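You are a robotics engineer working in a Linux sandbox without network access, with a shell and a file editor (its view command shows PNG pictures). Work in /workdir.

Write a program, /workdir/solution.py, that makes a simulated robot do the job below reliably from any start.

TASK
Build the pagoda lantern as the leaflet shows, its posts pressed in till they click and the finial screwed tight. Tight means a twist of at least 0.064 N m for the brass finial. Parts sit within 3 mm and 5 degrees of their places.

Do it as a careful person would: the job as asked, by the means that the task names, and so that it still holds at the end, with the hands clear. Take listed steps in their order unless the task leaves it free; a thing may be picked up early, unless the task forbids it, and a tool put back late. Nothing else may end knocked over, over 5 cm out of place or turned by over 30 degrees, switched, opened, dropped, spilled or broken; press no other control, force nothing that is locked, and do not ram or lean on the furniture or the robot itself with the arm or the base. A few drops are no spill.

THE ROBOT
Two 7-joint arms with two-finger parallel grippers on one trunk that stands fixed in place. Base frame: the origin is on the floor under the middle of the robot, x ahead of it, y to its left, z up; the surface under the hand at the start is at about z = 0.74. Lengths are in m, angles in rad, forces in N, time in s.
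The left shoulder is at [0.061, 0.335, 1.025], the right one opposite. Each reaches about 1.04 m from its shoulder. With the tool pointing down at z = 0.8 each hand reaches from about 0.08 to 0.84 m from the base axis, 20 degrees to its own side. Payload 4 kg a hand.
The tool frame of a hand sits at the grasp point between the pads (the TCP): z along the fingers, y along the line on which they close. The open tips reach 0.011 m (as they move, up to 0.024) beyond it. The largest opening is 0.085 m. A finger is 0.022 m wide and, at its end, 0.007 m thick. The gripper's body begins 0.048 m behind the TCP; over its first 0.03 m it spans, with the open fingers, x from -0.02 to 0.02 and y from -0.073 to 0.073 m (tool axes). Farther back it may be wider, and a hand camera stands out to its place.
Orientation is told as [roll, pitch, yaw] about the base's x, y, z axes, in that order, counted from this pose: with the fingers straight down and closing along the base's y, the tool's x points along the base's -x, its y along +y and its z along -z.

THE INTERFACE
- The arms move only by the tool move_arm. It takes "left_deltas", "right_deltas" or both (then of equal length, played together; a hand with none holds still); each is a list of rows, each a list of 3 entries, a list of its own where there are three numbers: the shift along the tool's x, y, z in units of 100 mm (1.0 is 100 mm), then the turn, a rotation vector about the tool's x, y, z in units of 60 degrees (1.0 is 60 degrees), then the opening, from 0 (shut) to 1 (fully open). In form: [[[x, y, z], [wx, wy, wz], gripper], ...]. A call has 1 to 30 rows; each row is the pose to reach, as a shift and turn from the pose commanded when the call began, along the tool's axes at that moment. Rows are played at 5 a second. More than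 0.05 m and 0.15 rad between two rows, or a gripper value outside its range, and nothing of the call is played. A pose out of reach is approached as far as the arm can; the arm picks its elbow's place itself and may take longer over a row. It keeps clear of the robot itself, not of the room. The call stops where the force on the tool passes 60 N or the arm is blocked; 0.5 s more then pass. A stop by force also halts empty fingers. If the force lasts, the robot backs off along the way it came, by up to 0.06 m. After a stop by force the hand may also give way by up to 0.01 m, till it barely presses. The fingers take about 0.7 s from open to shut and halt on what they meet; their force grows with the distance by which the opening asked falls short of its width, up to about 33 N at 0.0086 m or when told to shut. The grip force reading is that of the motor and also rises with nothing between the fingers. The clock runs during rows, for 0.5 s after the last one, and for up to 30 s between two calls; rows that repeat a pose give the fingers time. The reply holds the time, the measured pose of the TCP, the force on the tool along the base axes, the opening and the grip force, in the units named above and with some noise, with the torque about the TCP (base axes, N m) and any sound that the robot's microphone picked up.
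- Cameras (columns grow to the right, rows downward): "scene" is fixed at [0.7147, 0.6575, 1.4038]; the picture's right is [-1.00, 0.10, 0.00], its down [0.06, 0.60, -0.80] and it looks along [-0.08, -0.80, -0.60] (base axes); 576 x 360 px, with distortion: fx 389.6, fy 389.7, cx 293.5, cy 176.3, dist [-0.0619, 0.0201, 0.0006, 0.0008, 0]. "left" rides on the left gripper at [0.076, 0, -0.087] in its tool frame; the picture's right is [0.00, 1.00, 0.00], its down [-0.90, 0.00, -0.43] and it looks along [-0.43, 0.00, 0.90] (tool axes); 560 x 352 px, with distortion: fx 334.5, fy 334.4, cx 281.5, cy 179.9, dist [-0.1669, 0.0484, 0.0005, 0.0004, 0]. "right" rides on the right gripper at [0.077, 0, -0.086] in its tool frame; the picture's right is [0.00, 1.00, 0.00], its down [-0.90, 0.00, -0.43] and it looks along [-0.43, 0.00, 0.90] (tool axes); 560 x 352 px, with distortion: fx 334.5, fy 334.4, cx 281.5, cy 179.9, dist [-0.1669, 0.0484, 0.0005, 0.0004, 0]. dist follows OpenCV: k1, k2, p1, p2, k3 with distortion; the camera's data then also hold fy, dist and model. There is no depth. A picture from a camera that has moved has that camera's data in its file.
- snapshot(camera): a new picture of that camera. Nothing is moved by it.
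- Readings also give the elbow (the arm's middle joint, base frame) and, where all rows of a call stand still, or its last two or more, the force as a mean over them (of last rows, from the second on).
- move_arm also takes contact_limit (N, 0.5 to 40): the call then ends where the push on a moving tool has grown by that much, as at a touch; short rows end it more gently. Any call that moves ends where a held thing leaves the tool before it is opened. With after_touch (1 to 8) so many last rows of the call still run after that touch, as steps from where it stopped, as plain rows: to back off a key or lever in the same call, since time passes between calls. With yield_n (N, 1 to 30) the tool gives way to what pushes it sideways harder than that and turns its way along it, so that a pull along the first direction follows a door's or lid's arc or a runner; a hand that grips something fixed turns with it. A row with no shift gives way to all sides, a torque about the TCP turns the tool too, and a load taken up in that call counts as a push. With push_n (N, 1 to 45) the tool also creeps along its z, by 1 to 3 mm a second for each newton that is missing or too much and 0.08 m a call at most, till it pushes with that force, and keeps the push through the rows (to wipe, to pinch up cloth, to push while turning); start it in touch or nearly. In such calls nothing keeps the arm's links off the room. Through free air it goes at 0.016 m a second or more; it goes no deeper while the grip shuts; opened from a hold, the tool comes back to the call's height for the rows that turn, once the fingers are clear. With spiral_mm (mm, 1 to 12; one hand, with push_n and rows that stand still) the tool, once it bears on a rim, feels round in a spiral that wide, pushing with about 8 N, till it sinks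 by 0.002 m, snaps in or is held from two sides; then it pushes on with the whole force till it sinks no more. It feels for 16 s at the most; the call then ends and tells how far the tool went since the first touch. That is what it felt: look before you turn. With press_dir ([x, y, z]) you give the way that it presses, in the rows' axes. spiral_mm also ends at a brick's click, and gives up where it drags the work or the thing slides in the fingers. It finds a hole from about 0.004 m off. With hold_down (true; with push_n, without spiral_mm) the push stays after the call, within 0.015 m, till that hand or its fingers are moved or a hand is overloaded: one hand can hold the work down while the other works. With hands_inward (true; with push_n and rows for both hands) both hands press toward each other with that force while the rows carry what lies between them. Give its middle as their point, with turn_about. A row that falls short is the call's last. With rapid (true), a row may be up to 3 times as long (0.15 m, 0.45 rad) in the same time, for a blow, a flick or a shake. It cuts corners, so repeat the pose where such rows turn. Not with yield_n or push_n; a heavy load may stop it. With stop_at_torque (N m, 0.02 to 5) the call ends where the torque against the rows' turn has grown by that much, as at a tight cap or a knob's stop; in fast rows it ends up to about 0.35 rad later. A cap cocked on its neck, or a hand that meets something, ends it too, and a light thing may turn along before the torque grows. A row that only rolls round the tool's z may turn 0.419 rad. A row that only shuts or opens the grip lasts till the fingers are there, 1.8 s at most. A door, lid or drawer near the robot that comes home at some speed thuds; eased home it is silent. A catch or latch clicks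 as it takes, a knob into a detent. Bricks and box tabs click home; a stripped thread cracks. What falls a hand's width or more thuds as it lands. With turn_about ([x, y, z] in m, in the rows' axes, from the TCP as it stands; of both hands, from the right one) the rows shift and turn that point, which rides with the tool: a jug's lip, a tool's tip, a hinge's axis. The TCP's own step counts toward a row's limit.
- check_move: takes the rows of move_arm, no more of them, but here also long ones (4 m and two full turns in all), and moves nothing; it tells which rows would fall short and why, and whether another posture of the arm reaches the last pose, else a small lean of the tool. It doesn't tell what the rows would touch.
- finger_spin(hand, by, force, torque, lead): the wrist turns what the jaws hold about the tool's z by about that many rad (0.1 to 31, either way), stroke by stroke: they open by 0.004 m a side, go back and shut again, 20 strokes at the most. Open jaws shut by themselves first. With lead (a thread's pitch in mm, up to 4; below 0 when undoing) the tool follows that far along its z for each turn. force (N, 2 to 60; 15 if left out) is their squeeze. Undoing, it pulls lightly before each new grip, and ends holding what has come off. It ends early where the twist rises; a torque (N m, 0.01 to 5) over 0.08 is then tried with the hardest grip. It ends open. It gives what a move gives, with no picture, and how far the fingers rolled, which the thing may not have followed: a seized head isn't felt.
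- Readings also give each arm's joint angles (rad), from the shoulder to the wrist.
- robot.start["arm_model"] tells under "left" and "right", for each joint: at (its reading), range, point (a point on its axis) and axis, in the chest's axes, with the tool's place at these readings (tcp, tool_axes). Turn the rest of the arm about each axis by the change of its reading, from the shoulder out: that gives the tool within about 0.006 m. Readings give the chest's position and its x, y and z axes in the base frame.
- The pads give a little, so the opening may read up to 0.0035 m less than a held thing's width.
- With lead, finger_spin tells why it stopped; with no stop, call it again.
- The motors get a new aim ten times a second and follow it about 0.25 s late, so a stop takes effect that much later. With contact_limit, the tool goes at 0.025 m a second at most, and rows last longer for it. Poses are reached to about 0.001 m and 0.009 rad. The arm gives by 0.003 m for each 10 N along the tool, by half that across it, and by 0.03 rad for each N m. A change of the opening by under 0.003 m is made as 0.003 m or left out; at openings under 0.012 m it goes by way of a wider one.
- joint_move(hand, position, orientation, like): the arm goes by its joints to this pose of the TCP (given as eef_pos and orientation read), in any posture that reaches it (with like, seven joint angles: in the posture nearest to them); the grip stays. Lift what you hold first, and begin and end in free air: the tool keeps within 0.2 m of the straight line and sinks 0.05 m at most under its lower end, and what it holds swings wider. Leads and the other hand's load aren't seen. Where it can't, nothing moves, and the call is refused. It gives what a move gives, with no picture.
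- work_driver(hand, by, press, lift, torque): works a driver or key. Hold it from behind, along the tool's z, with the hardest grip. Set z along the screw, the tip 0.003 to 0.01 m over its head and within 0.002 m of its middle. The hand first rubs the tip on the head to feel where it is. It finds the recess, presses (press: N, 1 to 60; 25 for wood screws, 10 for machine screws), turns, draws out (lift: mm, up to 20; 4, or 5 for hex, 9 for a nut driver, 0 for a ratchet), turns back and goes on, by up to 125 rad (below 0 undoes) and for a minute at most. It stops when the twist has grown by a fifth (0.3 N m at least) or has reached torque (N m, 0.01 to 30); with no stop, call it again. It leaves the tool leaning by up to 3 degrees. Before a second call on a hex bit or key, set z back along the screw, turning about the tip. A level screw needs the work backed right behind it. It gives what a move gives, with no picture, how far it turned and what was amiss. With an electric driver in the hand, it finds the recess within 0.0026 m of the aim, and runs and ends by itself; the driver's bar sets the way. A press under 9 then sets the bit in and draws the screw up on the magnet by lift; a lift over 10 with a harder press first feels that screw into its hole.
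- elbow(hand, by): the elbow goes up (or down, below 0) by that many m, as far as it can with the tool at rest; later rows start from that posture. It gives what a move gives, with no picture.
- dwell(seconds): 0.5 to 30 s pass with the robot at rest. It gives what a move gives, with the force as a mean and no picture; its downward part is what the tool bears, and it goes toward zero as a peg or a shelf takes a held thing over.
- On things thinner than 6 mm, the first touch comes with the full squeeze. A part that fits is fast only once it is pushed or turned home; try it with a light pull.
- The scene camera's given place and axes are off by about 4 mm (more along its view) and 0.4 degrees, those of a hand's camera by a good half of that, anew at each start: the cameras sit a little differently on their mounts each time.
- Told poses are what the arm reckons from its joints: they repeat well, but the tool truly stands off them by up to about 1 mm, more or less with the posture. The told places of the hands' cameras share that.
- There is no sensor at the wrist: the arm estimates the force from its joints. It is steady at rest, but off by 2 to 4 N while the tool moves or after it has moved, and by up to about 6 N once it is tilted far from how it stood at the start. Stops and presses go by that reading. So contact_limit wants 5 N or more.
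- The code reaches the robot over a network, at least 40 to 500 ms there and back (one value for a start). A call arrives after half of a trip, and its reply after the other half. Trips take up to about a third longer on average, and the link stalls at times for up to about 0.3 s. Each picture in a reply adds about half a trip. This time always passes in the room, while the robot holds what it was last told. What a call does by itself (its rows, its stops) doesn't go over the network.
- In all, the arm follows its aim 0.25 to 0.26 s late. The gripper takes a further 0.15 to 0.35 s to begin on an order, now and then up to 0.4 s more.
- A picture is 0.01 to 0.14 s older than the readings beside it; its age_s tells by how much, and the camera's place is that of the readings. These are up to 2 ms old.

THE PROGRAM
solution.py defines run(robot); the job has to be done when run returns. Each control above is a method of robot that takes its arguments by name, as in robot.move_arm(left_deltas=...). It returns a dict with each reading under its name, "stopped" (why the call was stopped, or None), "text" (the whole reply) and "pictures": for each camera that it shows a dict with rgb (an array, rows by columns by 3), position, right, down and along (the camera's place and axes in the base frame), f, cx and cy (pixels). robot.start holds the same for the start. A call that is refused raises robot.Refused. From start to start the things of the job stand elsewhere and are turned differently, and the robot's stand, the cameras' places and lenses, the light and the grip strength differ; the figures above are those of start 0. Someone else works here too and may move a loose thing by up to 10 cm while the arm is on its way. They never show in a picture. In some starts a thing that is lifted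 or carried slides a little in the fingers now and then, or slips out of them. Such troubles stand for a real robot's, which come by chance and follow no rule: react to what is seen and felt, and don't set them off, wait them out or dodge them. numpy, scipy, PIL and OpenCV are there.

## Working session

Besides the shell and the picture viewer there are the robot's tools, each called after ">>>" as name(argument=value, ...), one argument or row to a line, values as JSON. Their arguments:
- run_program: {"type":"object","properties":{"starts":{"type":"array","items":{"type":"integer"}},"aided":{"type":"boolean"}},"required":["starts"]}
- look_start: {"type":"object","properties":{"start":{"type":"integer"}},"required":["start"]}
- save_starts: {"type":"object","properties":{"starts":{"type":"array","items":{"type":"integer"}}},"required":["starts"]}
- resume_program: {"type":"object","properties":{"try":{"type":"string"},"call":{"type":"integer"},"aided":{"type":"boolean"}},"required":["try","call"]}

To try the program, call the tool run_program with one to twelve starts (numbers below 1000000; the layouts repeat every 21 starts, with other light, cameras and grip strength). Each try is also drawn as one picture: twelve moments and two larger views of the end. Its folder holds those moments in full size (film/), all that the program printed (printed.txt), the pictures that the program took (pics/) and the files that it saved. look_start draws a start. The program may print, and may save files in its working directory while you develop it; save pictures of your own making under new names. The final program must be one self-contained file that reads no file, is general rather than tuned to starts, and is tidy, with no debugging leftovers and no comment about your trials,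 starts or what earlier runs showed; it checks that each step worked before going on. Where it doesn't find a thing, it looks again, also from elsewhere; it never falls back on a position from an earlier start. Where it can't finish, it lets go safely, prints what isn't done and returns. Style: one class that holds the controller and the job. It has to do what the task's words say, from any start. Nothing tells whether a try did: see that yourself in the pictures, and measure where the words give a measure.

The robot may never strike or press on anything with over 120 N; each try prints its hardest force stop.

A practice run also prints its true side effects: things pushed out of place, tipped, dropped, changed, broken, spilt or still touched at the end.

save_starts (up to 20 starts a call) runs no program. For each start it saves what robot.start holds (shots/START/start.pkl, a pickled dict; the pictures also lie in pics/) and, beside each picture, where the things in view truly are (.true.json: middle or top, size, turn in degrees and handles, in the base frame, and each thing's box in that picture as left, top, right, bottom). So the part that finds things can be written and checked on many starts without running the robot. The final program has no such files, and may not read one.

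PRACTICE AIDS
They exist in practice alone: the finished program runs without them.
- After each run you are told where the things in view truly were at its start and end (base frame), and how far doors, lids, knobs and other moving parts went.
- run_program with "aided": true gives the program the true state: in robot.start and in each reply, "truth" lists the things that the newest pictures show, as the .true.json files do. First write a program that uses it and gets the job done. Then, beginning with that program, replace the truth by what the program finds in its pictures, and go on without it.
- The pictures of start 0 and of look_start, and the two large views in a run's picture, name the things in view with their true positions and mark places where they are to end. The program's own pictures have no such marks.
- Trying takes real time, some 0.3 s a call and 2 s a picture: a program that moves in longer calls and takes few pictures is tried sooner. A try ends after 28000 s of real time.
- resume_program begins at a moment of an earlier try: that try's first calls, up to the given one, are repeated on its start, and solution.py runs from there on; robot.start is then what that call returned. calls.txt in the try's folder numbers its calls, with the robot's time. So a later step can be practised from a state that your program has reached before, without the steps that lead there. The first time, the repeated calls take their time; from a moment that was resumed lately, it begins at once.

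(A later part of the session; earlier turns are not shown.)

```bash
cd /workdir; cat src/e_job.py
```

```text
    # ---------------------------------------------------------------- handling the parts

    def take(self, plan):
        """Looks at a thing from just above and grips it there; tells whether the plan still suited it."""
        hand, thing, rule = plan.hand, plan.thing, GRIPS[plan.thing.kind]
        expected = thing.pose @ plan.grip
        self.travel(hand, raised(expected, 0.045), rule.gap)
        self.confirm(thing, self.look(hand))
        target = thing.pose @ plan.grip
        if distance(target, expected) > 0.008 or abs(target[:3, :3] - expected[:3, :3]).max() > 0.15:
            return False
        self.move(hand, raised(target, self.aim[hand][2, 3] - target[2, 3]))
        if all(self.feel(hand, target, 7.0, 0.005) and self.aim[hand][2, 3] > target[2, 3] + 0.002 for _ in range(2)):
            raise Setback(f"something is in the way of the {thing.kind}")
        error = np.linalg.inv(target) @ self.measured(hand)
        if abs(self.jaws(hand, 0.0) - rule.width) > min(0.005, 0.65 * rule.width):
            self.jaws(hand, rule.gap)
            raise Setback(f"the fingers missed the {thing.kind}")
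        self.held = Record(hand=hand, thing=thing, origin=thing.pose, holder=thing.holder, slide=plan.slide,
                           grip=plan.grip @ pose(error[0, 3], 0.0, error[2, 3], lean=error[2, 0]))
        thing.holder = None
        self.gauge(self.look(hand))
        return True

    def gauge(self, view, may_have_slid=False):
        """Measures in a picture how the held thing sits in the hand; its height changes only for a clear slide."""
        thing, before = self.held.thing, self.held.thing.pose
        if not (may_have_slid and self.locate(thing, [view], SLIDING) and before[2, 3] - thing.pose[2, 3] > 0.0022):
            thing.pose = before
            self.locate(thing, [view], IN_PLACE, 0.003)
        self.held.grip = np.linalg.inv(thing.pose) @ view.tool

    def let_go(self, where):
        """Opens the jaws round a thing that has come to rest at a pose, and lifts the hand off it."""
        hand, thing, self.held = self.held.hand, self.held.thing, None
        thing.pose, thing.last_held = where, where[:2, 3]
        self.jaws(hand, GRIPS[thing.kind].gap)
        self.move(hand, raised(self.aim[hand], 0.045), 0.015)

    def line_up(self, goal):
        """Holds the thing's foot steady at a pose in free air."""
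        hand, grip = self.held.hand, self.held.grip
        self.move(hand, goal @ grip)
        for _ in range(3):
            error = goal[:3, 3] - (self.measured(hand) @ np.linalg.inv(grip))[:3, 3]
            if np.hypot(*error[:2]) < 0.0004:
                break
            self.play(hand, [pose(*(0.8 * error)) @ self.aim[hand]] * 2)

    def descend(self, goal):
        """Lowers the held thing straight down till it bears, and tells how far that is above a goal."""
        hand = self.held.hand
        self.feel(hand, raised(self.aim[hand], -self.shortfall(goal) - 0.006))
        return self.shortfall(goal)

    def shortfall(self, goal):
        return self.measured(self.held.hand)[2, 3] - (goal @ self.held.grip)[2, 3]

    def lower(self, goal, entry=0.0, snag=np.inf, push=6):
        """Lowers the held thing into a goal, feeling round at its mouth if need be; tells how far it stays above."""
        self.line_up(raised(goal, entry + self.held.slide + 0.004))
        if self.descend(goal) > snag:
            self.push(self.held.hand, push, 5)
        if self.shortfall(goal) > snag:
            self.push(self.held.hand, push, 3, spiral_mm=5)
        for _ in range(2):
            if 0.015 < self.shortfall(goal) < entry - 0.015:
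                self.descend(goal)
        return self.shortfall(goal)

    def set_down(self, goal):
        """Carries the held thing to a pose on the table or in its block, and leaves it there."""
        self.travel(self.held.hand, goal @ self.held.grip)
        if self.held.thing.kind in ("post", "pane") and upright(goal):
            self.lower(goal, 0.02, 0.009)
        else:
            self.lower(goal)
        self.let_go(goal)

    def put_aside(self, thing, stopovers, later):
        """Puts a thing down at the stopover that costs least in all; tells whether there is a way."""
        plan = self.plan([thing], stopovers, self.things, later)
        if plan and self.take(plan):
            self.set_down(stopovers[plan.goal])
        return plan is not None

    def fetch(self, kind):
        """Takes a part in a grip that suits a free seat, by way of the table if need be, and tells that seat."""
        for _ in range(8):
            parts = self.loose(kind, self.things)
            strays = [part for part in parts if part.holder is None]
            plan = self.next_plan(strays or parts, self.things)
            if strays and (plan is None or (plan.cost > STOPOVER + 1 and kind == "votive")):
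                goals = self.plinth.pose @ np.concatenate(self.free_seats(kind, self.things))
                others = [other for other in self.things if other is not strays[0]]
                if self.put_aside(strays[0], *self.stopovers(strays[0], goals, others)):
                    continue
            if plan is None and all(np.linalg.norm(middle(stray) - middle(self.plinth)) > 0.12 for stray in strays):
                plan = self.next_plan(parts, self.things)
            if plan is None:
                break
            if kind == "roof":
                self.confirm(self.plinth, self.view_of(plan.hand, self.plinth))
            if self.take(plan):
                return plan.seat
        raise Setback(f"the hands can't bring the {kind} to its place")

    def aim_at(self, seat):
        """Carries the held part above a seat, looks at both, and tells where that seat truly is."""
        hand, kind = self.held.hand, self.held.thing.kind
        self.travel(hand, self.plinth.pose @ seat @ self.held.grip)
        view = self.look(hand)
        if kind in ("votive", "roof", "finial"):
            self.gauge(view, may_have_slid=True)
        if kind == "finial":
            roof = next(thing for thing in self.things if thing.kind == "roof")
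            self.confirm(roof, view)
            return pose(*(roof.pose[:2, 3] - self.plinth.pose[:2, 3])) @ self.plinth.pose @ seat
        if kind != "roof":
            self.confirm(self.plinth, view)
        return self.plinth.pose @ seat

    def sound_post(self, goal):
        """Touches the plinth beside a socket with the held post, to learn how far it has slid in the fingers."""
        beside = pose(*0.25 * (self.plinth.pose[:2, 3] - goal[:2, 3]), PARTS["post"].entry) @ goal
        self.move(self.held.hand, raised(self.aim[self.held.hand], 0.025), 0.01)
        self.held.grip = pose(z=self.lower(beside)) @ self.held.grip

    def gauge_swing(self, view):
        """Measures in a picture how far the held post has swung about the line on which the fingers close."""
        post, fits = self.held.thing, []
        pads = view.tool @ pose(z=fingertip(GRIPS["post"].width) - PAD)
        for swung in pads @ pose(lean=np.arange(-12, 13) / 60) @ np.linalg.inv(pads) @ post.pose:
            post.pose = swung
            fits.append((self.fit(post, [view], IN_PLACE, 0.002), post.pose))
        post.pose = max(fits, key=lambda fit: fit[0])[1]
        self.held.grip = np.linalg.inv(post.pose) @ view.tool

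    def insert(self, kind):
        """Fetches a part and puts it into a seat; it is let go only once it is felt to be in."""
        seat, rule = self.fetch(kind), PARTS[kind]
        part = self.held.thing
        for _ in range(4):
            goal = self.aim_at(seat)
            self.clicked = False
            short = self.lower(goal, rule.entry, rule.snag, rule.push)
            if -0.004 < short < rule.short or self.clicked:
                part.holder, part.home = self.plinth, kind == "post" and self.clicked
                part.short = THREAD_LENGTH if kind == "finial" else short
                self.let_go(goal)
                return
            if kind == "post":
                self.sound_post(self.plinth.pose @ seat)
                self.travel(self.held.hand, raised(self.held.origin, 0.02) @ self.held.grip)
                self.gauge_swing(self.look(self.held.hand))
        raise Setback(f"the {kind} doesn't go into its place")

    def press(self, part, forces):
        """Presses on a part's top with shut fingers, harder until it clicks; tells how far it stood too high."""
        top = placed(part.pose, np.array([[0, 0, BOXES[part.kind][0][3]]]))[0]
        yaws = np.arange(-6, 7) / 4
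        if part.kind == "pane":
            yaws = yaw_of(part.pose) + np.array([-0.7, 0.0, 0.7, np.pi - 0.7, np.pi, np.pi + 0.7])
        yaw, lean = (a.ravel() for a in np.meshgrid(yaws, [0.0, 0.15, 0.25, 0.35, 0.45]))
        tip = pose(np.where(lean > 0, PAD - 0.001, 0.0), 0.0, -fingertip(0.0))
        hand, target = self.easiest(tool(*top, yaw, lean) @ tip, [other for other in self.things if other is not part])
        self.travel(hand, raised(target, 0.02 if part.kind == "post" else 0.05), 0.0)
        self.clicked = False
        self.feel(hand, raised(target, -0.008), 6.0, 0.003)
        height = self.measured(hand)[2, 3] - target[2, 3]
        for force in forces:
            if height > -0.004 and not self.clicked:
                self.push(hand, force, 6)
        give = GIVE * abs(self.reading[hand + "_contact_force"][2])
        self.move(hand, raised(target, max(height, 0) + give + 0.02), 0.01)
        self.trim(hand, 1.0)
        if height < -0.004:
            part.holder = None
            raise Setback(f"the {part.kind} is not in its place")
        return height

    # ---------------------------------------------------------------- the steps of the job

    def bring_plinth_into_reach(self):
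        """Slides the empty plinth a little by its ring if one of its sides is out of reach."""
        for bearable in (4.5, 6.0, 6.0):
            if self.rehearse(self.plinth.pose)[0] < bearable:
                return
            for place in self.plinth_places()[:25]:
                plan = self.plan([self.plinth], place[None], self.things)
                if plan and self.rehearse(place)[0] < 4:
                    break
            else:
                return
            if self.take(plan):
                self.move(plan.hand, raised(self.aim[plan.hand], 0.002))
                self.move(plan.hand, raised(place @ self.held.grip, 0.002), 0.005)
                self.feel(plan.hand, raised(place @ self.held.grip, -0.001))
                self.let_go(place)
                self.confirm(self.plinth, self.look(plan.hand))

    def clear_finial(self):
        """Lays the finial aside beforehand if the finished lantern would be in the way of the hand."""
        finial = self.loose("finial", self.things)[0]
        later = [thing for thing in self.rehearse(self.plinth.pose)[1] if thing.kind != "finial"]
        for _ in range(3):
            stopovers, cost = self.stopovers(finial, self.plinth.pose @ seats("finial")[0], later)
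            waiting = self.plan([finial], stopovers, later, cost)
            now = self.plan([finial], stopovers, self.things, cost)
            if now is None or (waiting and waiting.cost < now.cost + 1):
                return
            self.put_aside(finial, stopovers, cost)

    def active_hand(self):
        return max(HANDS, key=lambda hand: distance(self.aim[hand], self.rest_pose(hand)))

    def finish_post(self, post):
        """Presses a post in till it clicks."""
        self.press(post, (15, 25, 35, 45))
        if not self.clicked:
            raise Setback("a post doesn't click")

    def finish_pane(self, pane):
        """Checks a pane, and pushes it down its grooves if it was let go above its seat."""
        self.finish_resting(pane)
        if pane.short > 0.002 and not any(self.press(pane, (8,)) < 0.002 for _ in range(3)):
            raise Setback("a pane doesn't go down its grooves")

    def finish_finial(self, finial):
        """Runs the finial down in strokes about its own axis, for which the tool may lean, and tightens it."""
        rule, stroke = GRIPS["finial"], 1.05
        hand = self.nearest_hand(finial)
        facing = self.bearing(hand, finial.pose)

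        def grip(yaw, lean):
            point = finial.pose[:3, 3] + rule.height * UP
            return tool(*point, facing + yaw, lean) @ pose(z=PAD - fingertip(rule.width))

        def least_lean(yaws, rise):
            for lean in np.arange(13) / 20:
                if np.isfinite(self.strain(hand, raised(grip(yaws, lean), rise))).all():
                    return lean
            raise Setback("the finial is out of reach")

        def turn(yaw, lean, **options):
            now = tool_numbers(self.aim[hand], facing)[3:5] - (facing, 0)
            count = int(np.hypot(yaw - now[0], lean - now[1]) / 0.13) + 1
            first, *others = grip(*np.linspace(now, (yaw, lean), count + 1)[1:].T)
            return self.play(hand, [*self.line(hand, self.aim[hand], first), *others], **options)

        lean = max(least_lean(np.array([-stroke, stroke]), 0.01), least_lean(0.0, 0.05))
        self.travel(hand, raised(grip(0.0, lean), 0.045), rule.gap)
        self.confirm(finial, self.look(hand))
        self.move(hand, raised(grip(0.0, lean), 0.04))
        self.feel(hand, grip(0.0, lean), 7.0)
        for _ in range(50):
            turn(stroke, lean)
            self.trim(hand, 0.5)
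            if self.jaws(hand, 0.021) < 0.0235:
                finial.holder = None
                raise Setback("the finial is off its stud")
            stopped = turn(-stroke, lean, stop_at_torque=0.15)
            advance = (stroke + facing - tool_numbers(self.aim[hand], facing)[3]) * THREAD_PITCH / (2 * np.pi)
            finial.pose = raised(finial.pose, -np.clip(finial.short, 0, advance))
            finial.short -= advance
            self.jaws(hand, rule.gap)
            if finial.short < THREAD_PITCH * (0.5 if stopped else -0.1):
                turn(0.0, least_lean(0.0, 0.0))
                if self.tighten(hand) and self.tighten(hand):
                    turn(0.0, lean)
                    return
        raise Setback("the finial doesn't come tight")

    def tighten(self, hand):
        """Twists the finial on, and tells whether it stood firm against more than the twist wanted."""
        stopped = self.call("finger_spin", hand=hand, by=0.7, lead=THREAD_PITCH * 1e3, torque=TIGHT)
        self.aim[hand] = self.measured(hand)
        return stopped and "torque asked for" in self.reading["stopped"]

    def finish_resting(self, part):
        """Checks that a part which has just been let go is seen in its place."""
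        self.confirm(part, self.look(self.active_hand()))

    def assemble(self):
        """Goes on with the leaflet's steps from wherever the lantern has got to."""
        if len(self.group(self.plinth)) == 1:
            self.bring_plinth_into_reach()
        if self.loose("roof", self.things):
            self.clear_finial()
        finishes = {"post": self.finish_post, "pane": self.finish_pane, "finial": self.finish_finial}
        for kind in PARTS:
            while not all(thing.home for thing in self.things if thing.kind == kind):
                part = next((part for part in self.group(self.plinth) if part.kind == kind and not part.home), None)
                if part is None:
                    self.insert(kind)
                else:
                    finishes.get(kind, self.finish_resting)(part)
                    part.home = True

    def free_hands(self):
        """Puts back what is held or, failing that, sets it down where it is."""
        held = self.held
        if held:
            try:
                self.set_down(held.origin)
                held.thing.holder = held.holder
            finally:
                if self.held:
                    self.descend(held.origin)
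                    self.let_go(self.measured(held.hand) @ np.linalg.inv(held.grip))

    def undone(self):
        return [thing.kind for thing in self.things if thing.kind in PARTS and not thing.home]

    def build(self):
        """Does the job, looking the table over anew after each setback, and leaves the hands empty and clear."""
        setbacks = []
        while self.undone() and setbacks.count(len(self.undone())) < PATIENCE:
            try:
                if self.bare is None:
                    for hand in HANDS:
                        self.swing(hand, self.rest_pose(hand))
                self.free_hands()
                self.survey(len(setbacks))
                self.assemble()
            except (Setback, self.robot.Refused) as trouble:
                print("Setback:", trouble)
                setbacks.append(len(self.undone()))
        for step in (self.free_hands, lambda: self.rest("left"), lambda: self.rest("right")):
            try:
                step()
            except (Setback, self.robot.Refused) as trouble:
                print("Setback:", trouble)
        print("Not done: " + ", ".join(self.undone()) if self.undone() else "Done: the lantern is built.")


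def run(robot):
    LanternBuilder(robot).build()
```

```bash
cd /workdir; ls runs/031_start91 runs/031_start91/pics | head -60; cat src/a_head.py; cat dev/log.py | head -120
```

```text
runs/031_start91:
calls.txt
film
film.png
log.txt
map016.png
pics
printed.txt
q.txt
solution.py
state016.pk
v001.pkl
v002.pkl
v003.pkl
v004.pkl
v005.pkl
v006.pkl
v007.pkl
v008.pkl
v009.pkl
v010.pkl
v011.pkl
v012.pkl
v013.pkl
v014.pkl
v015.pkl
v016.pkl
v017.pkl
v018.pkl
v019.pkl
v020.pkl
v021.pkl
v022.pkl
v023.pkl
v024.pkl
v025.pkl
v026.pkl
v027.pkl
v028.pkl
v029.pkl
v030.pkl
v031.pkl
v032.pkl
v033.pkl
v034.pkl
v035.pkl
v036.pkl
v037.pkl
v038.pkl
v039.pkl
v040.pkl
v041.pkl
v042.pkl
v043.pkl
v044.pkl
v045.pkl
v046.pkl
v047.pkl
v048.pkl
v049.pkl
"""Builds the pagoda lantern: four posts, the votive, four panes, the roof and the finial.

Poses are 4 x 4 matrices in the base frame. A thing's own frame lies in the middle of its
foot, with z up its axis. Lengths are in m, angles in rad, forces in N.
"""
import re
from copy import copy, deepcopy
from types import SimpleNamespace as Record

import cv2
import numpy as np
from scipy.ndimage import (binary_dilation, binary_opening, distance_transform_edt, gaussian_filter1d, label,
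                           maximum_filter)
from scipy.spatial import ConvexHull
from scipy.spatial.transform import Rotation

HANDS = ("left", "right")
UP = np.array([0.0, 0.0, 1.0])
TABLE = 0.74

# The arm and the gripper.
UPPER_ARM, FOREARM, WRIST, REACH = 0.4208, 0.3143, 0.3095, 0.731
FULL_OPENING, PAD = 0.085, 0.011
GIVE = 0.0008  # how far the arm's aim lies beyond the tool for each N of a push
FLIP = np.diag([1.0, -1.0, -1.0, 1.0])

# The map of the table: its corner, the size of a cell, the number of cells, and every other cell's place.
MAP_CORNER, CELL, MAP_SIZE = np.array([0.3, -0.7]), 0.002, (400, 700)
MAP_POINTS = np.dstack([MAP_CORNER + CELL * np.dstack(np.indices(MAP_SIZE)), np.zeros(MAP_SIZE)])[::2, ::2]

# The room that each thing takes, as boxes (half length, half width, bottom, top).
BOXES = {
    "plinth": [(0.072, 0.072, 0.0, 0.024), (0.026, 0.026, 0.024, 0.033)],
    "post": [(0.008, 0.008, 0.0, 0.117)],
    "votive": [(0.02, 0.02, 0.0, 0.06)],
    "pane": [(0.0455, 0.0015, 0.0, 0.094)],
    "roof": [(0.081, 0.081, 0.0, 0.03), (0.048, 0.048, 0.03, 0.046), (0.028, 0.028, 0.046, 0.06),
             (0.016, 0.016, 0.06, 0.08), (0.003, 0.003, 0.08, 0.089)],
    "finial": [(0.0135, 0.0135, 0.0, 0.04)],
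    "post block": [(0.055, 0.055, 0.0, 0.022)],
    "pane block": [(0.055, 0.095, 0.0, 0.026)],
}

# How each part is held: its width and the jaws' gap around it, the height of the grip on it, how far the
# fingertips reach past that, their least height over its foot, the number of ways round, the greatest lean.
GRIPS = {
    "plinth": Record(width=0.052, gap=0.07, height=0.03, depth=PAD, floor=0.0255, ways=24, lean=0.31),
    "post": Record(width=0.016, gap=0.032, height=0.099, depth=PAD, floor=0.004, ways=4, lean=1.05),
    "votive": Record(width=0.04, gap=0.054, height=0.05, depth=PAD, floor=0.003, ways=24, lean=1.05),
    "pane": Record(width=0.003, gap=0.018, height=0.077, depth=PAD, floor=0.003, ways=2, lean=0.85),
    "roof": Record(width=0.032, gap=0.052, height=0.07, depth=PAD, floor=0.0605, ways=4, lean=0.75),
    "finial": Record(width=0.027, gap=0.044, height=0.022, depth=0.016, floor=0.0025, ways=36, lean=1.05),
}

# The parts in the leaflet's order: how far above its seat each enters, from what height up it counts as snagged,
# the push with which it then feels for the way in, and how far short of its seat it may be let go.
PARTS = {
    "post": Record(entry=0.011, snag=0.004, push=12, short=0.004),
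    "votive": Record(entry=0.009, snag=0.004, push=8, short=0.004),
    "pane": Record(entry=0.105, snag=0.09, push=6, short=0.04),
    "roof": Record(entry=0.01, snag=0.007, push=8, short=0.007),
    "finial": Record(entry=0.003, snag=0.002, push=8, short=0.006),
}
STUD_HEIGHT, THREAD_LENGTH, THREAD_PITCH = 0.086, 0.006, 0.001
TIGHT = 0.13  # N m: twice the twist that is asked for
SLIDE = 0.01  # room for a carried part to slide down in the fingers
DEEPER = 0.017  # how much deeper, and so more safely, a pane is held where there is room
SPARE_REACH = 0.007  # reach that a rehearsal leaves unused
SCATTER = 0.17  # how far from the hand a part that slips out may come to rest
STOPOVER = 3.0  # the cost of putting a part down on its way
PATIENCE = 7  # the number of setbacks over one part after which the job is given up

# How freely a fit may shift and turn a thing on the table, in a holder, in the hand or fallen, and a camera.
ON_TABLE = np.array([0.003, 0.003, 0.0, 0.0, 0.0, 0.1])
IN_PLACE = np.array([0.001, 0.001, 0.0, 0.0, 0.0, 0.02])
SLIDING = np.array([0.001, 0.001, 0.005, 0.0, 0.0, 0.02])
ANYHOW = np.array([0.005, 0.005, 0.005, 0.05, 0.05, 0.05])
ON_MOUNT = np.array([0.002, 0.002, 0.003, 0.004, 0.004, 0.004])


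class Setback(Exception):
    """Something went otherwise than planned, so the table has to be looked over anew."""


def pose(x=0.0, y=0.0, z=0.0, yaw=0.0, lean=0.0, side=0.0):
    """The pose, or an array of poses, at a point and turned by yaw, then lean, then side."""
    x, y, z, yaw, lean, side = np.broadcast_arrays(x, y, z, yaw, lean, side)
    turns = Rotation.from_euler("ZYX", np.stack([yaw, -lean, side], -1).reshape(-1, 3))
    result = np.tile(np.eye(4), x.shape + (1, 1))
    result[..., :3, :3] = turns.as_matrix().reshape(x.shape + (3, 3))
    result[..., :3, 3] = np.stack([x, y, z], -1)
    return result


def tool(*numbers, **named):
    """A pose of the tool: fingers down, the camera on the side of yaw, the fingers leaning there."""
    return pose(*numbers, **named) @ FLIP


def tool_numbers(tools, near=0.0):
    """The inverse of tool(), with the yaw that lies nearest to the given one."""
    yaw = near + wrap(np.arctan2(tools[..., 1, 0], tools[..., 0, 0]) - near)
    lean = np.arcsin(np.clip(tools[..., 2, 0], -1, 1))
    side = np.arctan2(-tools[..., 2, 1], -tools[..., 2, 2])
    return np.concatenate([tools[..., :3, 3], np.stack([yaw, lean, side], -1)], -1)


def wrap(angle):
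    return (angle + np.pi) % (2 * np.pi) - np.pi


def unit(vectors):
    return vectors / (np.linalg.norm(vectors, axis=-1, keepdims=True) + 1e-12)


def raised(poses, by):
    return pose(z=by) @ poses


def placed(poses, points):
    """Points given in the frame of a pose, or of each pose, in the base frame."""
    return points @ np.swapaxes(poses[..., :3, :3], -1, -2) + poses[..., None, :3, 3]


def distance(first, second):
    return np.linalg.norm(first[..., :3, 3] - second[..., :3, 3], axis=-1)


def yaw_of(frame):
    return np.arctan2(frame[1, 0], frame[0, 0])


def upright(frame):
    return frame[2, 2] > 0.9


def look_up(table_map, points):
    """The values of a map of the table under points."""
    cells = np.clip(np.round((points[..., :2] - MAP_CORNER) / CELL).astype(int), 0, np.array(MAP_SIZE) - 1)
    return table_map[cells[..., 0], cells[..., 1]]


def box_points(box, count=2):
    """A grid of points that fills a box, with so many along each edge."""
    length, width, bottom, top = box
    steps = np.linspace(-1, 1, count)
    return np.array([(length * a, width * b, (bottom + top + (top - bottom) * c) / 2)
                     for a in steps for b in steps for c in steps])


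def middle(thing):
    return placed(thing.pose, box_points(BOXES[thing.kind][0])).mean(0)


def fingertip(opening):
    """How far the fingertips reach beyond the TCP."""
    return np.sqrt(0.0575 ** 2 - (opening / 2 - 0.0057) ** 2) - 0.033


def hand_points(opening):
    """Points on the fingers, and on the rest of the hand, in the tool frame."""
    half, tip = opening / 2, fingertip(opening)
    outline = [(0, 0, 11), (7, 0, 11), (0, 8, 11), (8, 8, 11), (0, 16, 11), (10, 16, 11),
               (0, 26, 11), (12, 26, 11), (0, 37, 11), (8, 40, 19), (15, 42, 19), (24, 44, 13),
               (32, 51, 13), (36, 60, 10), (6, 52, 19), (18, 54, 19)]
    fingers = [(a * width / 1e3, b * (half + out / 1e3), tip - back / 1e3)
               for out, back, width in outline for a in (-1, 0, 1) for b in (-1, 1)]
    body = [(x, y, -0.048) for x in (-0.02, 0, 0.02) for y in np.linspace(-1, 1, 9) * (half + 0.04)]
    body += [(x, y, z) for x in (-0.02, 0.02) for y in np.linspace(-0.066, 0.066, 9) for z in (-0.062, -0.08)]
    body += [(x, y, -0.087 + 0.47 * (x - 0.076)) for x in np.linspace(0.04, 0.1, 5) for y in (-0.021, 0, 0.021)]
    body += [(x, y, z) for x, z in ((0.108, -0.1), (-0.045, -0.1), (-0.068, -0.1), (-0.068, -0.12),
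                                    (-0.068, -0.14)) for y in (-0.024, -0.008, 0.008, 0.024)]
    body += [(0.09, y, z) for y in np.linspace(-0.045, 0.045, 5) for z in (-0.15, -0.19)]
    body += [(0.046 * np.cos(a), 0.046 * np.sin(a), z) for a in np.arange(10) * np.pi / 5
             for z in np.linspace(-0.095, -0.35, 11)]
    return np.array(fingers), np.array(body)


def stances(kind):
    """The ways in which a thing can stand or lie on the table."""
    lying = {"post": (0.0079, np.pi / 2, 0.06), "votive": (0.02, np.pi / 2, 0.03), "finial": (0.0135, 1.47, 0.022)}
    if kind not in lying:
        return [pose(z=TABLE)]
    height, tilt, centre = lying[kind]
    return [pose(z=TABLE), pose(z=TABLE + height, lean=tilt) @ pose(z=-centre)]


def kit():
    """The things of the job, as yet unplaced, with the posts and the panes in their blocks.

    Each has its holder, whether it is home in the lantern, how far short of home it was left, and where
    it was last held.
    """
    def thing(kind, x=0.0, y=0.0, z=0.0, holder=None):
        return Record(kind=kind, pose=pose(x, y, TABLE + z), holder=holder, home=False, short=0.0, last_held=None)

    posts, panes = thing("post block"), thing("pane block")
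    return [thing("plinth"), thing("roof"), posts, panes, thing("votive"), thing("finial"),
            *(thing("post", x, y, 0.01, posts) for x in (-0.03, 0.03) for y in (-0.03, 0.03)),
            *(thing("pane", 0.0, y, 0.006, panes) for y in (-0.075, -0.025, 0.025, 0.075))]


def seats(kind):
    """Where parts of a kind belong, in the plinth's frame: a list of places, each in every way round."""
    quarters = np.arange(4) * np.pi / 2
    if kind == "post":
        return [pose(yaw=turn) @ pose(0.05, 0.05, 0.013, quarters) for turn in quarters]
    if kind == "pane":
        return [pose(yaw=turn) @ pose(0.0, 0.05, 0.024, quarters[::2]) for turn in quarters]
    if kind == "roof":
        return [pose(z=0.119, yaw=quarters)]
    height = 0.024 if kind == "votive" else 0.119 + STUD_HEIGHT
    return [pose(z=height, yaw=np.arange(12) * np.pi / 6)]


import pickle as _pk, time as _tm, builtins as _bi
_log=open('log.txt','w',buffering=1); _S=Record(n=0,truth=[],b=None,depth=0)
np.set_printoptions(suppress=True,linewidth=200)
def print(*a):
    _bi.print(*a,file=_log)
    if str(a[0]).startswith(('Not','Done','Setback')): _bi.print(*a)
def _wrap(name,show):
    f=getattr(LanternBuilder,name)
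    def g(self,*a,**k):
        _S.b=self; r=f(self,*a,**k); s=show(self,r,*a,**k)
        if s: print('%6.1f'%self.reading['time_s'],name,s)
        return r
    setattr(LanternBuilder,name,g)
def _call(self,r,control,**k):
    if control=='snapshot': return
    x=[l[:110] for l in self.reading['text'].split('\n') if not l.startswith(('left_','right_','left j','right j','chest','time_s')) and 'changed by as much' not in l and 'grown by' not in l]
    return x and control+' '+str(x)
_wrap('call',_call)
_q=open('q.txt','w',buffering=1)
def _cq(s,r,control,**k):
    h=k.get('hand') or k.get('camera') or ('left' if 'left_deltas' in k else 'right')
    _bi.print(h,s.reading['time_s'],*s.reading[h+'_joint angles'],*tool_numbers(s.measured(h)).round(4),s.reading[h+'_opening'],*s.reading[h+'_contact_force'],file=_q)
_wrap('call',_cq)
_NAMES={'lantern plinth':'plinth','grooved post':'post','post block':'post block','fretwork pane':'pane','pane block':'pane block','pink votive':'votive','pagoda roof':'roof','brass finial':'finial'}
class _Robot:
    def __init__(s,r): s._r=r
    def __getattr__(s,n): return getattr(s._r,n)
    def snapshot(s,**k):
        r=s._r.snapshot(**k); _S.truth=r.get('truth') or []; return r
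def _look(s,v,hand):
    _S.n+=1; v.n=_S.n; v.truth=_S.truth
    _pk.dump(dict(view={**vars(v),'rgb':v.rgb.astype(np.uint8)},time=s.reading['time_s'],mount=dict(s.mount),balance=dict(s.balance),
      things=[(t.kind,t.pose,None if t.holder is None else [o is t.holder for o in s.things].index(True),t.home) for t in s.things],
      held=s.held and ([o is s.held.thing for o in s.things].index(True),s.held.grip)),open('v%03d.pkl'%_S.n,'wb'))
_wrap('look',_look)
def _err(t,views):
    c=placed(t.pose,np.array([[0,0,BOXES[t.kind][-1][3]/2]]))[0]
    ts=[x for v in views for x in v.truth if _NAMES.get(x['name'])==t.kind]
    if not ts: return ''
    x=min(ts,key=lambda x:np.linalg.norm(c-x['centre'])); return 'err %s tilt %s'%(((c-x['centre'])*1e3).round(1),x['tilt'])
_fit=LanternBuilder.fit
def _f(s,t,views,slack,*a,**k):
    b=t.pose; q=_fit(s,t,views,slack,*a,**k)
    if (q>0.3 or len(views)==1) and slack is not ANYHOW: print('%6.1f'%s.reading['time_s'],'  fit v%d'%views[-1].n,t.kind,'q %.2f'%q,'d',((t.pose[:3,3]-b[:3,3])*1e3).round(1),_err(t,views))
    return q
LanternBuilder.fit=_f
_wrap('calibrate',lambda s,r,v:' '.join('%s %s %s'%(h,(s.mount[h][:3,3]*1e3).round(1),(Rotation.from_matrix(s.mount[h][:3,:3]).as_rotvec()*1e3).round(1)) for h in HANDS))
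def _map(s,r,v):
    h=s.heights(s.things); im=np.dstack([np.clip((h-TABLE)*1700,0,255),s.bare*120,(s.clutter>TABLE)*160]).astype(np.uint8); cv2.imwrite('map%03d.png'%_S.n,im[::-1,::-1])
    _pk.dump(dict(things=[(t.kind,t.pose,None if t.holder is None else [o is t.holder for o in s.things].index(True),t.home) for t in s.things],clutter=s.clutter,bare=s.bare,shoulder=s.shoulder),open('state%03d.pk'%_S.n,'wb'))
    return 'cpu %.0f'%_tm.process_time()
_wrap('map_table',_map)
_wrap('take',lambda s,r,p:'%s %s %s cost %.1f %s op %.4f cpu %.0f'%(p.thing.kind,p.hand,r,p.cost,tool_numbers(s.aim[p.hand]).round(3).tolist(),s.reading[p.hand+'_opening'],_tm.process_time()))
_wrap('descend',lambda s,r,g:'short %.1f off %s'%(r*1e3,(((s.measured(s.held.hand)@np.linalg.inv(s.held.grip))[:2,3]-g[:2,3])*1e3).round(1)))
_wrap('lower',lambda s,r,*a,**k:'%s short %.1f %s'%(s.held.thing.kind,r*1e3,tool_numbers(s.aim[s.held.hand]).round(3).tolist()))
_wrap('press',lambda s,r,p,*a:'%s height %.1f %s'%(p.kind,r*1e3,s.clicked))
_wrap('push',lambda s,r,h,f,*a,**k:'%s F %s'%(f,s.reading[h+'_contact_force']))
_wrap('put_aside',lambda s,r,t,*a:'%s -> %s %s up %.2f'%(t.kind,r,t.pose[:3,3].round(3),t.pose[2,2]))
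_wrap('bring_plinth_into_reach',lambda s,r:'%s %.2f cpu %.0f'%(s.plinth.pose[:3,3].round(3),yaw_of(s.plinth.pose),_tm.process_time()))
_wrap('unwind',lambda s,r,h:'%s q %s'%(h,s.reading[h+'_joint angles']))
_wrap('pin_down',lambda s,r,t,v:'%s %.2f up %.2f %s %s'%(t.kind,r,t.pose[2,2],middle(t).round(3),_err(t,v)))
_wrap('find',lambda s,r,t,v:s.bare is not None and '%s %s'%(t.kind,r))
_run=run
def run(robot):
    try: _run(_Robot(robot))
    except Exception:
        import traceback; print(traceback.format_exc()); _bi.print('CRASH',traceback.format_exc()[-300:])
```

```bash
cd /workdir; cat src/a2_shapes.py src/b_arm.py; cat dev/lib2.py
```

```text
def solid(colour, points, sharp=True):
    """A convex piece of a thing; its outline is fitted to pictures if it is sharp."""
    hull = ConvexHull(points)
    return Record(colour=colour, points=np.array(points)[hull.vertices], sharp=sharp,
                  planes=np.unique(hull.equations.round(7), axis=0))


def slab(length, width, bottom, top, x=0.0, y=0.0):
    """The corners of a box that is given in mm."""
    return (box_points((length, width, bottom, top)) + (x, y, 0)) / 1e3


def lathed(*profile, sides=32):
    """Points on a turned shape whose radii and heights are given in mm."""
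    angles = np.arange(sides) * 2 * np.pi / sides
    return np.array([(radius * np.cos(a), radius * np.sin(a), z) for radius, z in profile for a in angles]) / 1e3


def rods(radius, *path):
    """Straight pieces of a round rod along a level or sloping path that is given in mm."""
    pieces = []
    for start, end in zip(np.array(path[:-1]), np.array(path[1:])):
        x, y, z = end - start
        frame = pose(*start / 1e3, np.arctan2(y, x), np.arctan2(z, np.hypot(x, y)) - np.pi / 2)
        pieces.append(placed(frame, lathed((radius, 0), (radius, np.linalg.norm(end - start)), sides=12)))
    return pieces


def fourfold(colour, *pieces):
    """Solids that repeat at every quarter turn."""
    return [solid(colour, placed(pose(yaw=turn * np.pi / 2), points)) for points in pieces for turn in range(4)]


# What each thing looks like.
SHAPES = {
    "plinth": [solid("brass", slab(72, 72, 0, 6)), solid("blue", slab(68, 68, 6, 24)),
               solid("brass", lathed((26, 24), (26, 33))), solid("blue", lathed((21, 32), (21, 33.02)), False),
               *fourfold("hole", slab(5.9, 5.9, 23, 24.02, 50, 50))],
    "post": [solid("blue", slab(4, 4, 11, 117)), solid("blue", slab(5, 5, 0, 11)),
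             *fourfold("blue", np.vstack([slab(2.8, 2.8, 12, 111, 5.05, 5.05), slab(1.8, 1.8, 117, 117, 6.05, 6.05)]))],
    "votive": [solid("pink", lathed((20, 0), (20, 57.8), (18.3, 59.5)))],
    "pane": [solid("white", np.vstack([slab(45.5, 1.6, 3.5, 90.5), slab(42, 1.6, 0, 94)]))],
    "roof": [solid("blue", np.vstack([slab(80, 80, 6, 14), slab(48, 48, 24, 24)]), False),
             solid("blue", np.vstack([slab(48, 48, 24, 24), slab(16, 16, 54, 54)]), False),
             solid("blue", slab(16, 16, 54, 80), False), solid("brass", lathed((2.9, 80), (2.9, 88), sides=12)),
             *fourfold("brass", *rods(1.5, (17, 17, 57.5), (32, 32, 41), (48, 48, 29), (64, 64, 24), (78, 78, 27)))],
    "finial": [solid("brass", lathed((11.9, 0), (11.9, 3), (8, 5.6), sides=20)),
               solid("brass", lathed((8, 3), (8, 14), sides=20)),
               solid("brass", lathed((8.3, 11), (10.5, 14), (12.5, 18), (13.3, 22), (12.7, 26), (10.2, 31), (5.8, 36),
                                     (0.9, 40), sides=24))],
    "post block": [solid("wood", slab(54.9, 54.9, 0, 22)), *fourfold("hole", slab(6, 6, 21, 22.02, 30, 30))],
    "pane block": [solid("wood", slab(54.9, 94.9, 0, 26)),
                   *[solid("hole", slab(46.5, 1.8, 25, 26.02, 0, y)) for y in (-75, -25, 25, 75)]],
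}


def hand_shape(opening):
    """The fingers as the hand's own camera sees them, in the tool frame."""
    half, tip = opening * 500, fingertip(opening) * 1e3
    pieces = ([(-0.5, -0.5, 11.5), (8, -0.5, 11.5), (-0.5, 38, 11.5), (14, 38, 11.5), (13, 22, 11.5)],
              [(5, 36, 20), (5, 58, 20), (20, 58, 20), (20, 36, 20)],
              [(14, 36, 14), (14, 60, 14), (30, 40, 14), (62 - half / 2, 66, 14), (62 - half / 2, 85, 14)])
    return [solid("hand", np.array([(a * width, side * (half + out), tip - back) for out, back, width in piece
                                    for a in (-1, 1)]) / 1e3) for piece in pieces for side in (-1, 1)]


def cast(origin, rays, bodies):
    """What each ray meets first among bodies (pose, solids): the body's number, its colour and the distance."""
    owner, colour = np.full(len(rays), -1), np.full(len(rays), "", "U5")
    depth = np.full(len(rays), np.inf)
    for number, (frame, solids) in enumerate(bodies):
        start, along = (origin - frame[:3, 3]) @ frame[:3, :3], rays @ frame[:3, :3]
        for piece in solids:
            rate = along @ piece.planes[:, :3].T + 1e-12
            reach = -(start @ piece.planes[:, :3].T + piece.planes[:, 3]) / rate
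            enter, leave = np.where(rate < 0, reach, 0).max(1), np.where(rate < 0, np.inf, reach).min(1)
            hit = enter < np.minimum(leave, depth)
            owner[hit], colour[hit], depth[hit] = number, piece.colour, enter[hit]
    return owner, colour, depth


def told_camera(picture):
    """The pose of a picture's camera as the robot tells it."""
    frame, axes = pose(*picture["position"]), [picture[axis] for axis in ("right", "down", "along")]
    frame[:3, :3] = Rotation.from_matrix(np.transpose(axes)).as_matrix()
    return frame


def project(view, camera, points):
    """The pixels at which a camera sees points."""
    local = (points - camera[:3, 3]) @ camera[:3, :3]
    x, y = np.moveaxis(np.clip(local[..., :2] / np.maximum(local[..., 2:], 1e-3), -1.5, 1.5), -1, 0)
    k1, k2, p1, p2, k3 = view.distortion
    r = x * x + y * y
    scale = 1 + r * (k1 + r * (k2 + r * k3))
    bent = x * scale + 2 * p1 * x * y + p2 * (r + 2 * x * x), y * scale + p1 * (r + 2 * y * y) + 2 * p2 * x * y
    return np.stack(bent, -1) * view.lens.diagonal()[:2] + view.lens[:2, 2]


def rays_through(view, camera, pixels):
    """The directions in which a camera sees pixels."""
    flat = cv2.undistortPointsIter(pixels.reshape(-1, 1, 2).astype(float), view.lens, view.distortion, None, None,
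                                   (cv2.TERM_CRITERIA_COUNT, 12, 0)).reshape(-1, 2)
    return unit(np.column_stack([flat, np.ones(len(flat))])) @ camera[:3, :3].T


def nudge(numbers):
    """The pose of a small shift and a small rotation vector."""
    result = pose(*numbers[:3])
    result[:3, :3] = Rotation.from_rotvec(numbers[3:]).as_matrix()
    return result


# For each material, the least and the greatest logarithm of red over green, and of blue over green.
COLOURS = {"blue": (-0.35, 0.17, 0.08, 1.5), "brass": (0.06, 0.5, -2.0, -0.38), "wood": (0.13, 0.3, -0.42, -0.15),
           "pink": (0.09, 0.45, -0.06, 0.15), "table": (-0.06, 0.06, -0.07, 0.07)}


def likeness(colours, name):
    """How far colours are that of a material, from 0 to 1; holes and white count against the rest of their row."""
    if name in ("hole", "white"):
        level = np.log(colours[..., 2 if name == "white" else 1] + 8)
        return np.clip(2 * (level - level.mean(-1, keepdims=True)) * (1 if name == "white" else -1) + 0.5, -1, 2)
    red, green, blue = np.moveaxis(np.log(colours + 8), -1, 0)
    least_red, most_red, least_blue, most_blue = COLOURS[name]
    inside = np.min([red - green - least_red, most_red - red + green,
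                     blue - green - least_blue, most_blue - blue + green], 0)
    return np.clip(0.5 + inside / 0.06, 0, 1)


class LanternBuilder:
    """The controller of both arms, and the job."""

    def __init__(self, robot):
        self.robot = robot
        self.reading = robot.start
        chest, axes = np.array(robot.start["chest position"]), np.array(robot.start["chest axes"])
        self.shoulder = {hand: chest + robot.start["arm_model"][hand]["point"][1] @ axes for hand in HANDS}
        self.aim = {hand: self.measured(hand) for hand in HANDS}
        self.opening = {hand: FULL_OPENING for hand in HANDS}
        self.rig, self.mount, self.balance = {}, {}, {}
        self.reach = REACH
        self.held = None
        self.clicked = False
        self.things = kit()
        self.plinth = self.things[0]
        self.clutter = np.full(MAP_SIZE, TABLE + 0.13, np.float32)
        self.bare = None

    # ---------------------------------------------------------------- moving the arms

    def call(self, control, **arguments):
        """Uses a control of the robot, keeps its readings and tells whether it was stopped."""
        self.reading = {**self.reading, **getattr(self.robot, control)(**arguments)}
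        self.clicked |= bool(re.search("heard:.*(snap|click)", self.reading["text"]))
        return bool(self.reading["stopped"])

    def measured(self, hand):
        roll, pitch, yaw = self.reading[hand + "_orientation"]
        return pose(*self.reading[hand + "_eef_pos"], yaw, -pitch, roll) @ tool(yaw=np.pi)

    def bearing(self, hand, frame):
        x, y = frame[:2, 3] - self.shoulder[hand][:2]
        return np.arctan2(y, x)

    def nearest_hand(self, thing):
        return min(HANDS, key=lambda hand: np.linalg.norm(thing.pose[:3, 3] - self.shoulder[hand]))

    def line(self, hand, start, end, step=0.04, turn_step=0.135):
        """Poses from start to end, turning the way round that keeps the wrist off its stop."""
        first, last = (tool_numbers(frame, self.bearing(hand, frame)) for frame in (start, end))
        change = last - first
        turn = np.hypot(change[3], np.linalg.norm(change[4:])) + 0.5 * min(abs(change[3]), abs(change[5]))
        count = int(max(np.linalg.norm(change[:3]) / step, turn / turn_step)) + 1
        return tool(*(first + change * np.linspace(0, 1, count + 1)[1:, None]).T)

    def play(self, hand, poses, **options):
        """Moves through the poses and tells whether it was stopped on the way."""
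        for first in range(0, len(poses), 20):
            part = np.array(poses[first:first + 20])
            rows = [[(10 * step[:3, 3]).tolist(),
                     (Rotation.from_matrix(step[:3, :3]).as_rotvec() * 3 / np.pi).tolist(),
                     self.opening[hand] / FULL_OPENING] for step in np.linalg.inv(self.aim[hand]) @ part]
            stopped = self.call("move_arm", **{hand + "_deltas": rows}, **options)
            stopped = stopped or "out of reach" in self.reading["text"]
            self.aim[hand] = self.measured(hand) if stopped or "push_n" in options else part[-1]
            self.check_hold()
            if stopped:
                return True
        return False

    def check_hold(self):
        """Makes sure that a held thing is still there; one that isn't is first looked for where it came from."""
        held = self.held
        if held and self.reading[held.hand + "_opening"] < 0.35 * GRIPS[held.thing.kind].width:
            held.thing.last_held = self.measured(held.hand)[:2, 3]
            held.thing.pose, held.thing.holder, self.held = held.origin, held.holder, None
            raise Setback(f"the {held.thing.kind} slipped out of the fingers")

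    def trim(self, hand, share):
        """In free air, takes a share of the tool's error for a slip in the reckoning of its aim."""
        aim = tool_numbers(self.aim[hand])
        self.aim[hand] = tool(*(aim + share * (tool_numbers(self.measured(hand), aim[3]) - aim)))

    def fly(self, hand, poses):
        """Moves through poses that lie in free air."""
        if self.play(hand, poses):
            raise Setback(f"the {hand} hand was stopped on its way")
        self.trim(hand, 0.6)

    def move(self, hand, target, step=0.025):
        self.fly(hand, self.line(hand, self.aim[hand], target, step))

    def feel(self, hand, target, limit=6.0, step=0.004):
        """Moves straight until it touches something, and tells whether it did."""
        return self.play(hand, self.line(hand, self.aim[hand], target, step), contact_limit=limit)

    def push(self, hand, force, rows, **options):
        """Pushes straight down with a force for the time of so many rows."""
        down = (-self.aim[hand][2, :3]).tolist()
        self.play(hand, [self.aim[hand]] * rows, push_n=force, press_dir=down, **options)

    def jaws(self, hand, opening):
        """Sets the jaws, waits for them and tells the width between them."""
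        if opening != self.opening[hand]:
            self.opening[hand] = opening
            self.play(hand, [self.aim[hand]] * 3)
        return self.reading[hand + "_opening"]

    def swing(self, hand, target):
        """Goes by the joints into a posture with the elbow up and the wrist in mid range."""
        angles = Rotation.from_matrix((target @ tool(yaw=np.pi))[:3, :3]).as_euler("xyz")
        self.call("joint_move", hand=hand, position=target[:3, 3].tolist(), orientation=angles.tolist(),
                  like=[0.0, 0.5, -0.2, 1.5, 0.1, 1.0, 0.0])
        self.aim[hand] = self.measured(hand)

    def rest_pose(self, hand):
        return tool(0.5, 1.35 * self.shoulder[hand][1], 1.03, 0.0, 0.2)

    def rest(self, hand):
        if distance(self.aim[hand], self.rest_pose(hand)) > 0.05:
            self.fly(hand, self.route(hand, self.aim[hand], self.rest_pose(hand), self.things))

    def twisted(self, hand):
        """Whether the elbow has drifted far out or the wrist has turned over."""
        angles = self.reading[hand + "_joint angles"]
        return abs(angles[2]) > 1.45 or abs(angles[4]) > 1.9 or angles[5] < -0.05

    def unwind(self, hand):
        """Rises well clear of the table and swings back into a good posture."""
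        high = raised(self.rest_pose(hand), 0.1)
        self.play(hand, self.line(hand, self.aim[hand], raised(self.aim[hand], high[2, 3] - self.aim[hand][2, 3])))
        self.swing(hand, high)

    def travel(self, hand, target, opening=None):
        """Goes over everything on the table to the target, or as near above it as is clear, and sets the jaws."""
        self.rest(HANDS[hand == "left"])
        others = [thing for thing in self.things if not (self.held and thing is self.held.thing)]
        for _ in range(2):
            if self.twisted(hand):
                self.unwind(hand)
            self.fly(hand, self.route(hand, self.aim[hand], target, others, self.held, opening))
            if not self.twisted(hand):
                break
        if opening is not None:
            self.jaws(hand, opening)
import sys,pickle,os,glob
os.environ['OMP_NUM_THREADS']='1'
sys.path.insert(0,'/workdir/dev')
import numpy as np, cv2
np.set_printoptions(suppress=True,linewidth=200,precision=4)
import final as F
from final import *
def load(run,n):
    d=pickle.load(open('/workdir/runs/%s/v%03d.pkl'%(run,n),'rb'))
    v=Record(**d['view']); v.rgb=v.rgb.astype(np.float32)
    b=LanternBuilder.__new__(LanternBuilder)
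    b.things=[Record(kind=k,pose=p,holder=h,home=m,last_held=None,short=0) for k,p,h,m in d['things']]
    for t in b.things:
        if t.holder is not None: t.holder=b.things[t.holder]
    b.plinth=b.things[0]; b.mount=d['mount']; b.balance=d['balance']; b.reading={'time_s':d['time']}
    b.held=d['held'] and Record(hand=v.hand,thing=b.things[d['held'][0]],grip=d['held'][1])
    return b,v
def draw(b,v,things,scale=2,col=(0,0,255)):
    im=cv2.resize(v.rgb.astype(np.uint8)[...,::-1],None,fx=scale,fy=scale,interpolation=cv2.INTER_CUBIC).copy()
    m=b.outline(v,things)
    for p in m.pixels: cv2.circle(im,tuple(int(x) for x in ((p+.5)*scale-.5).round()),1,col,-1)
    return im
```

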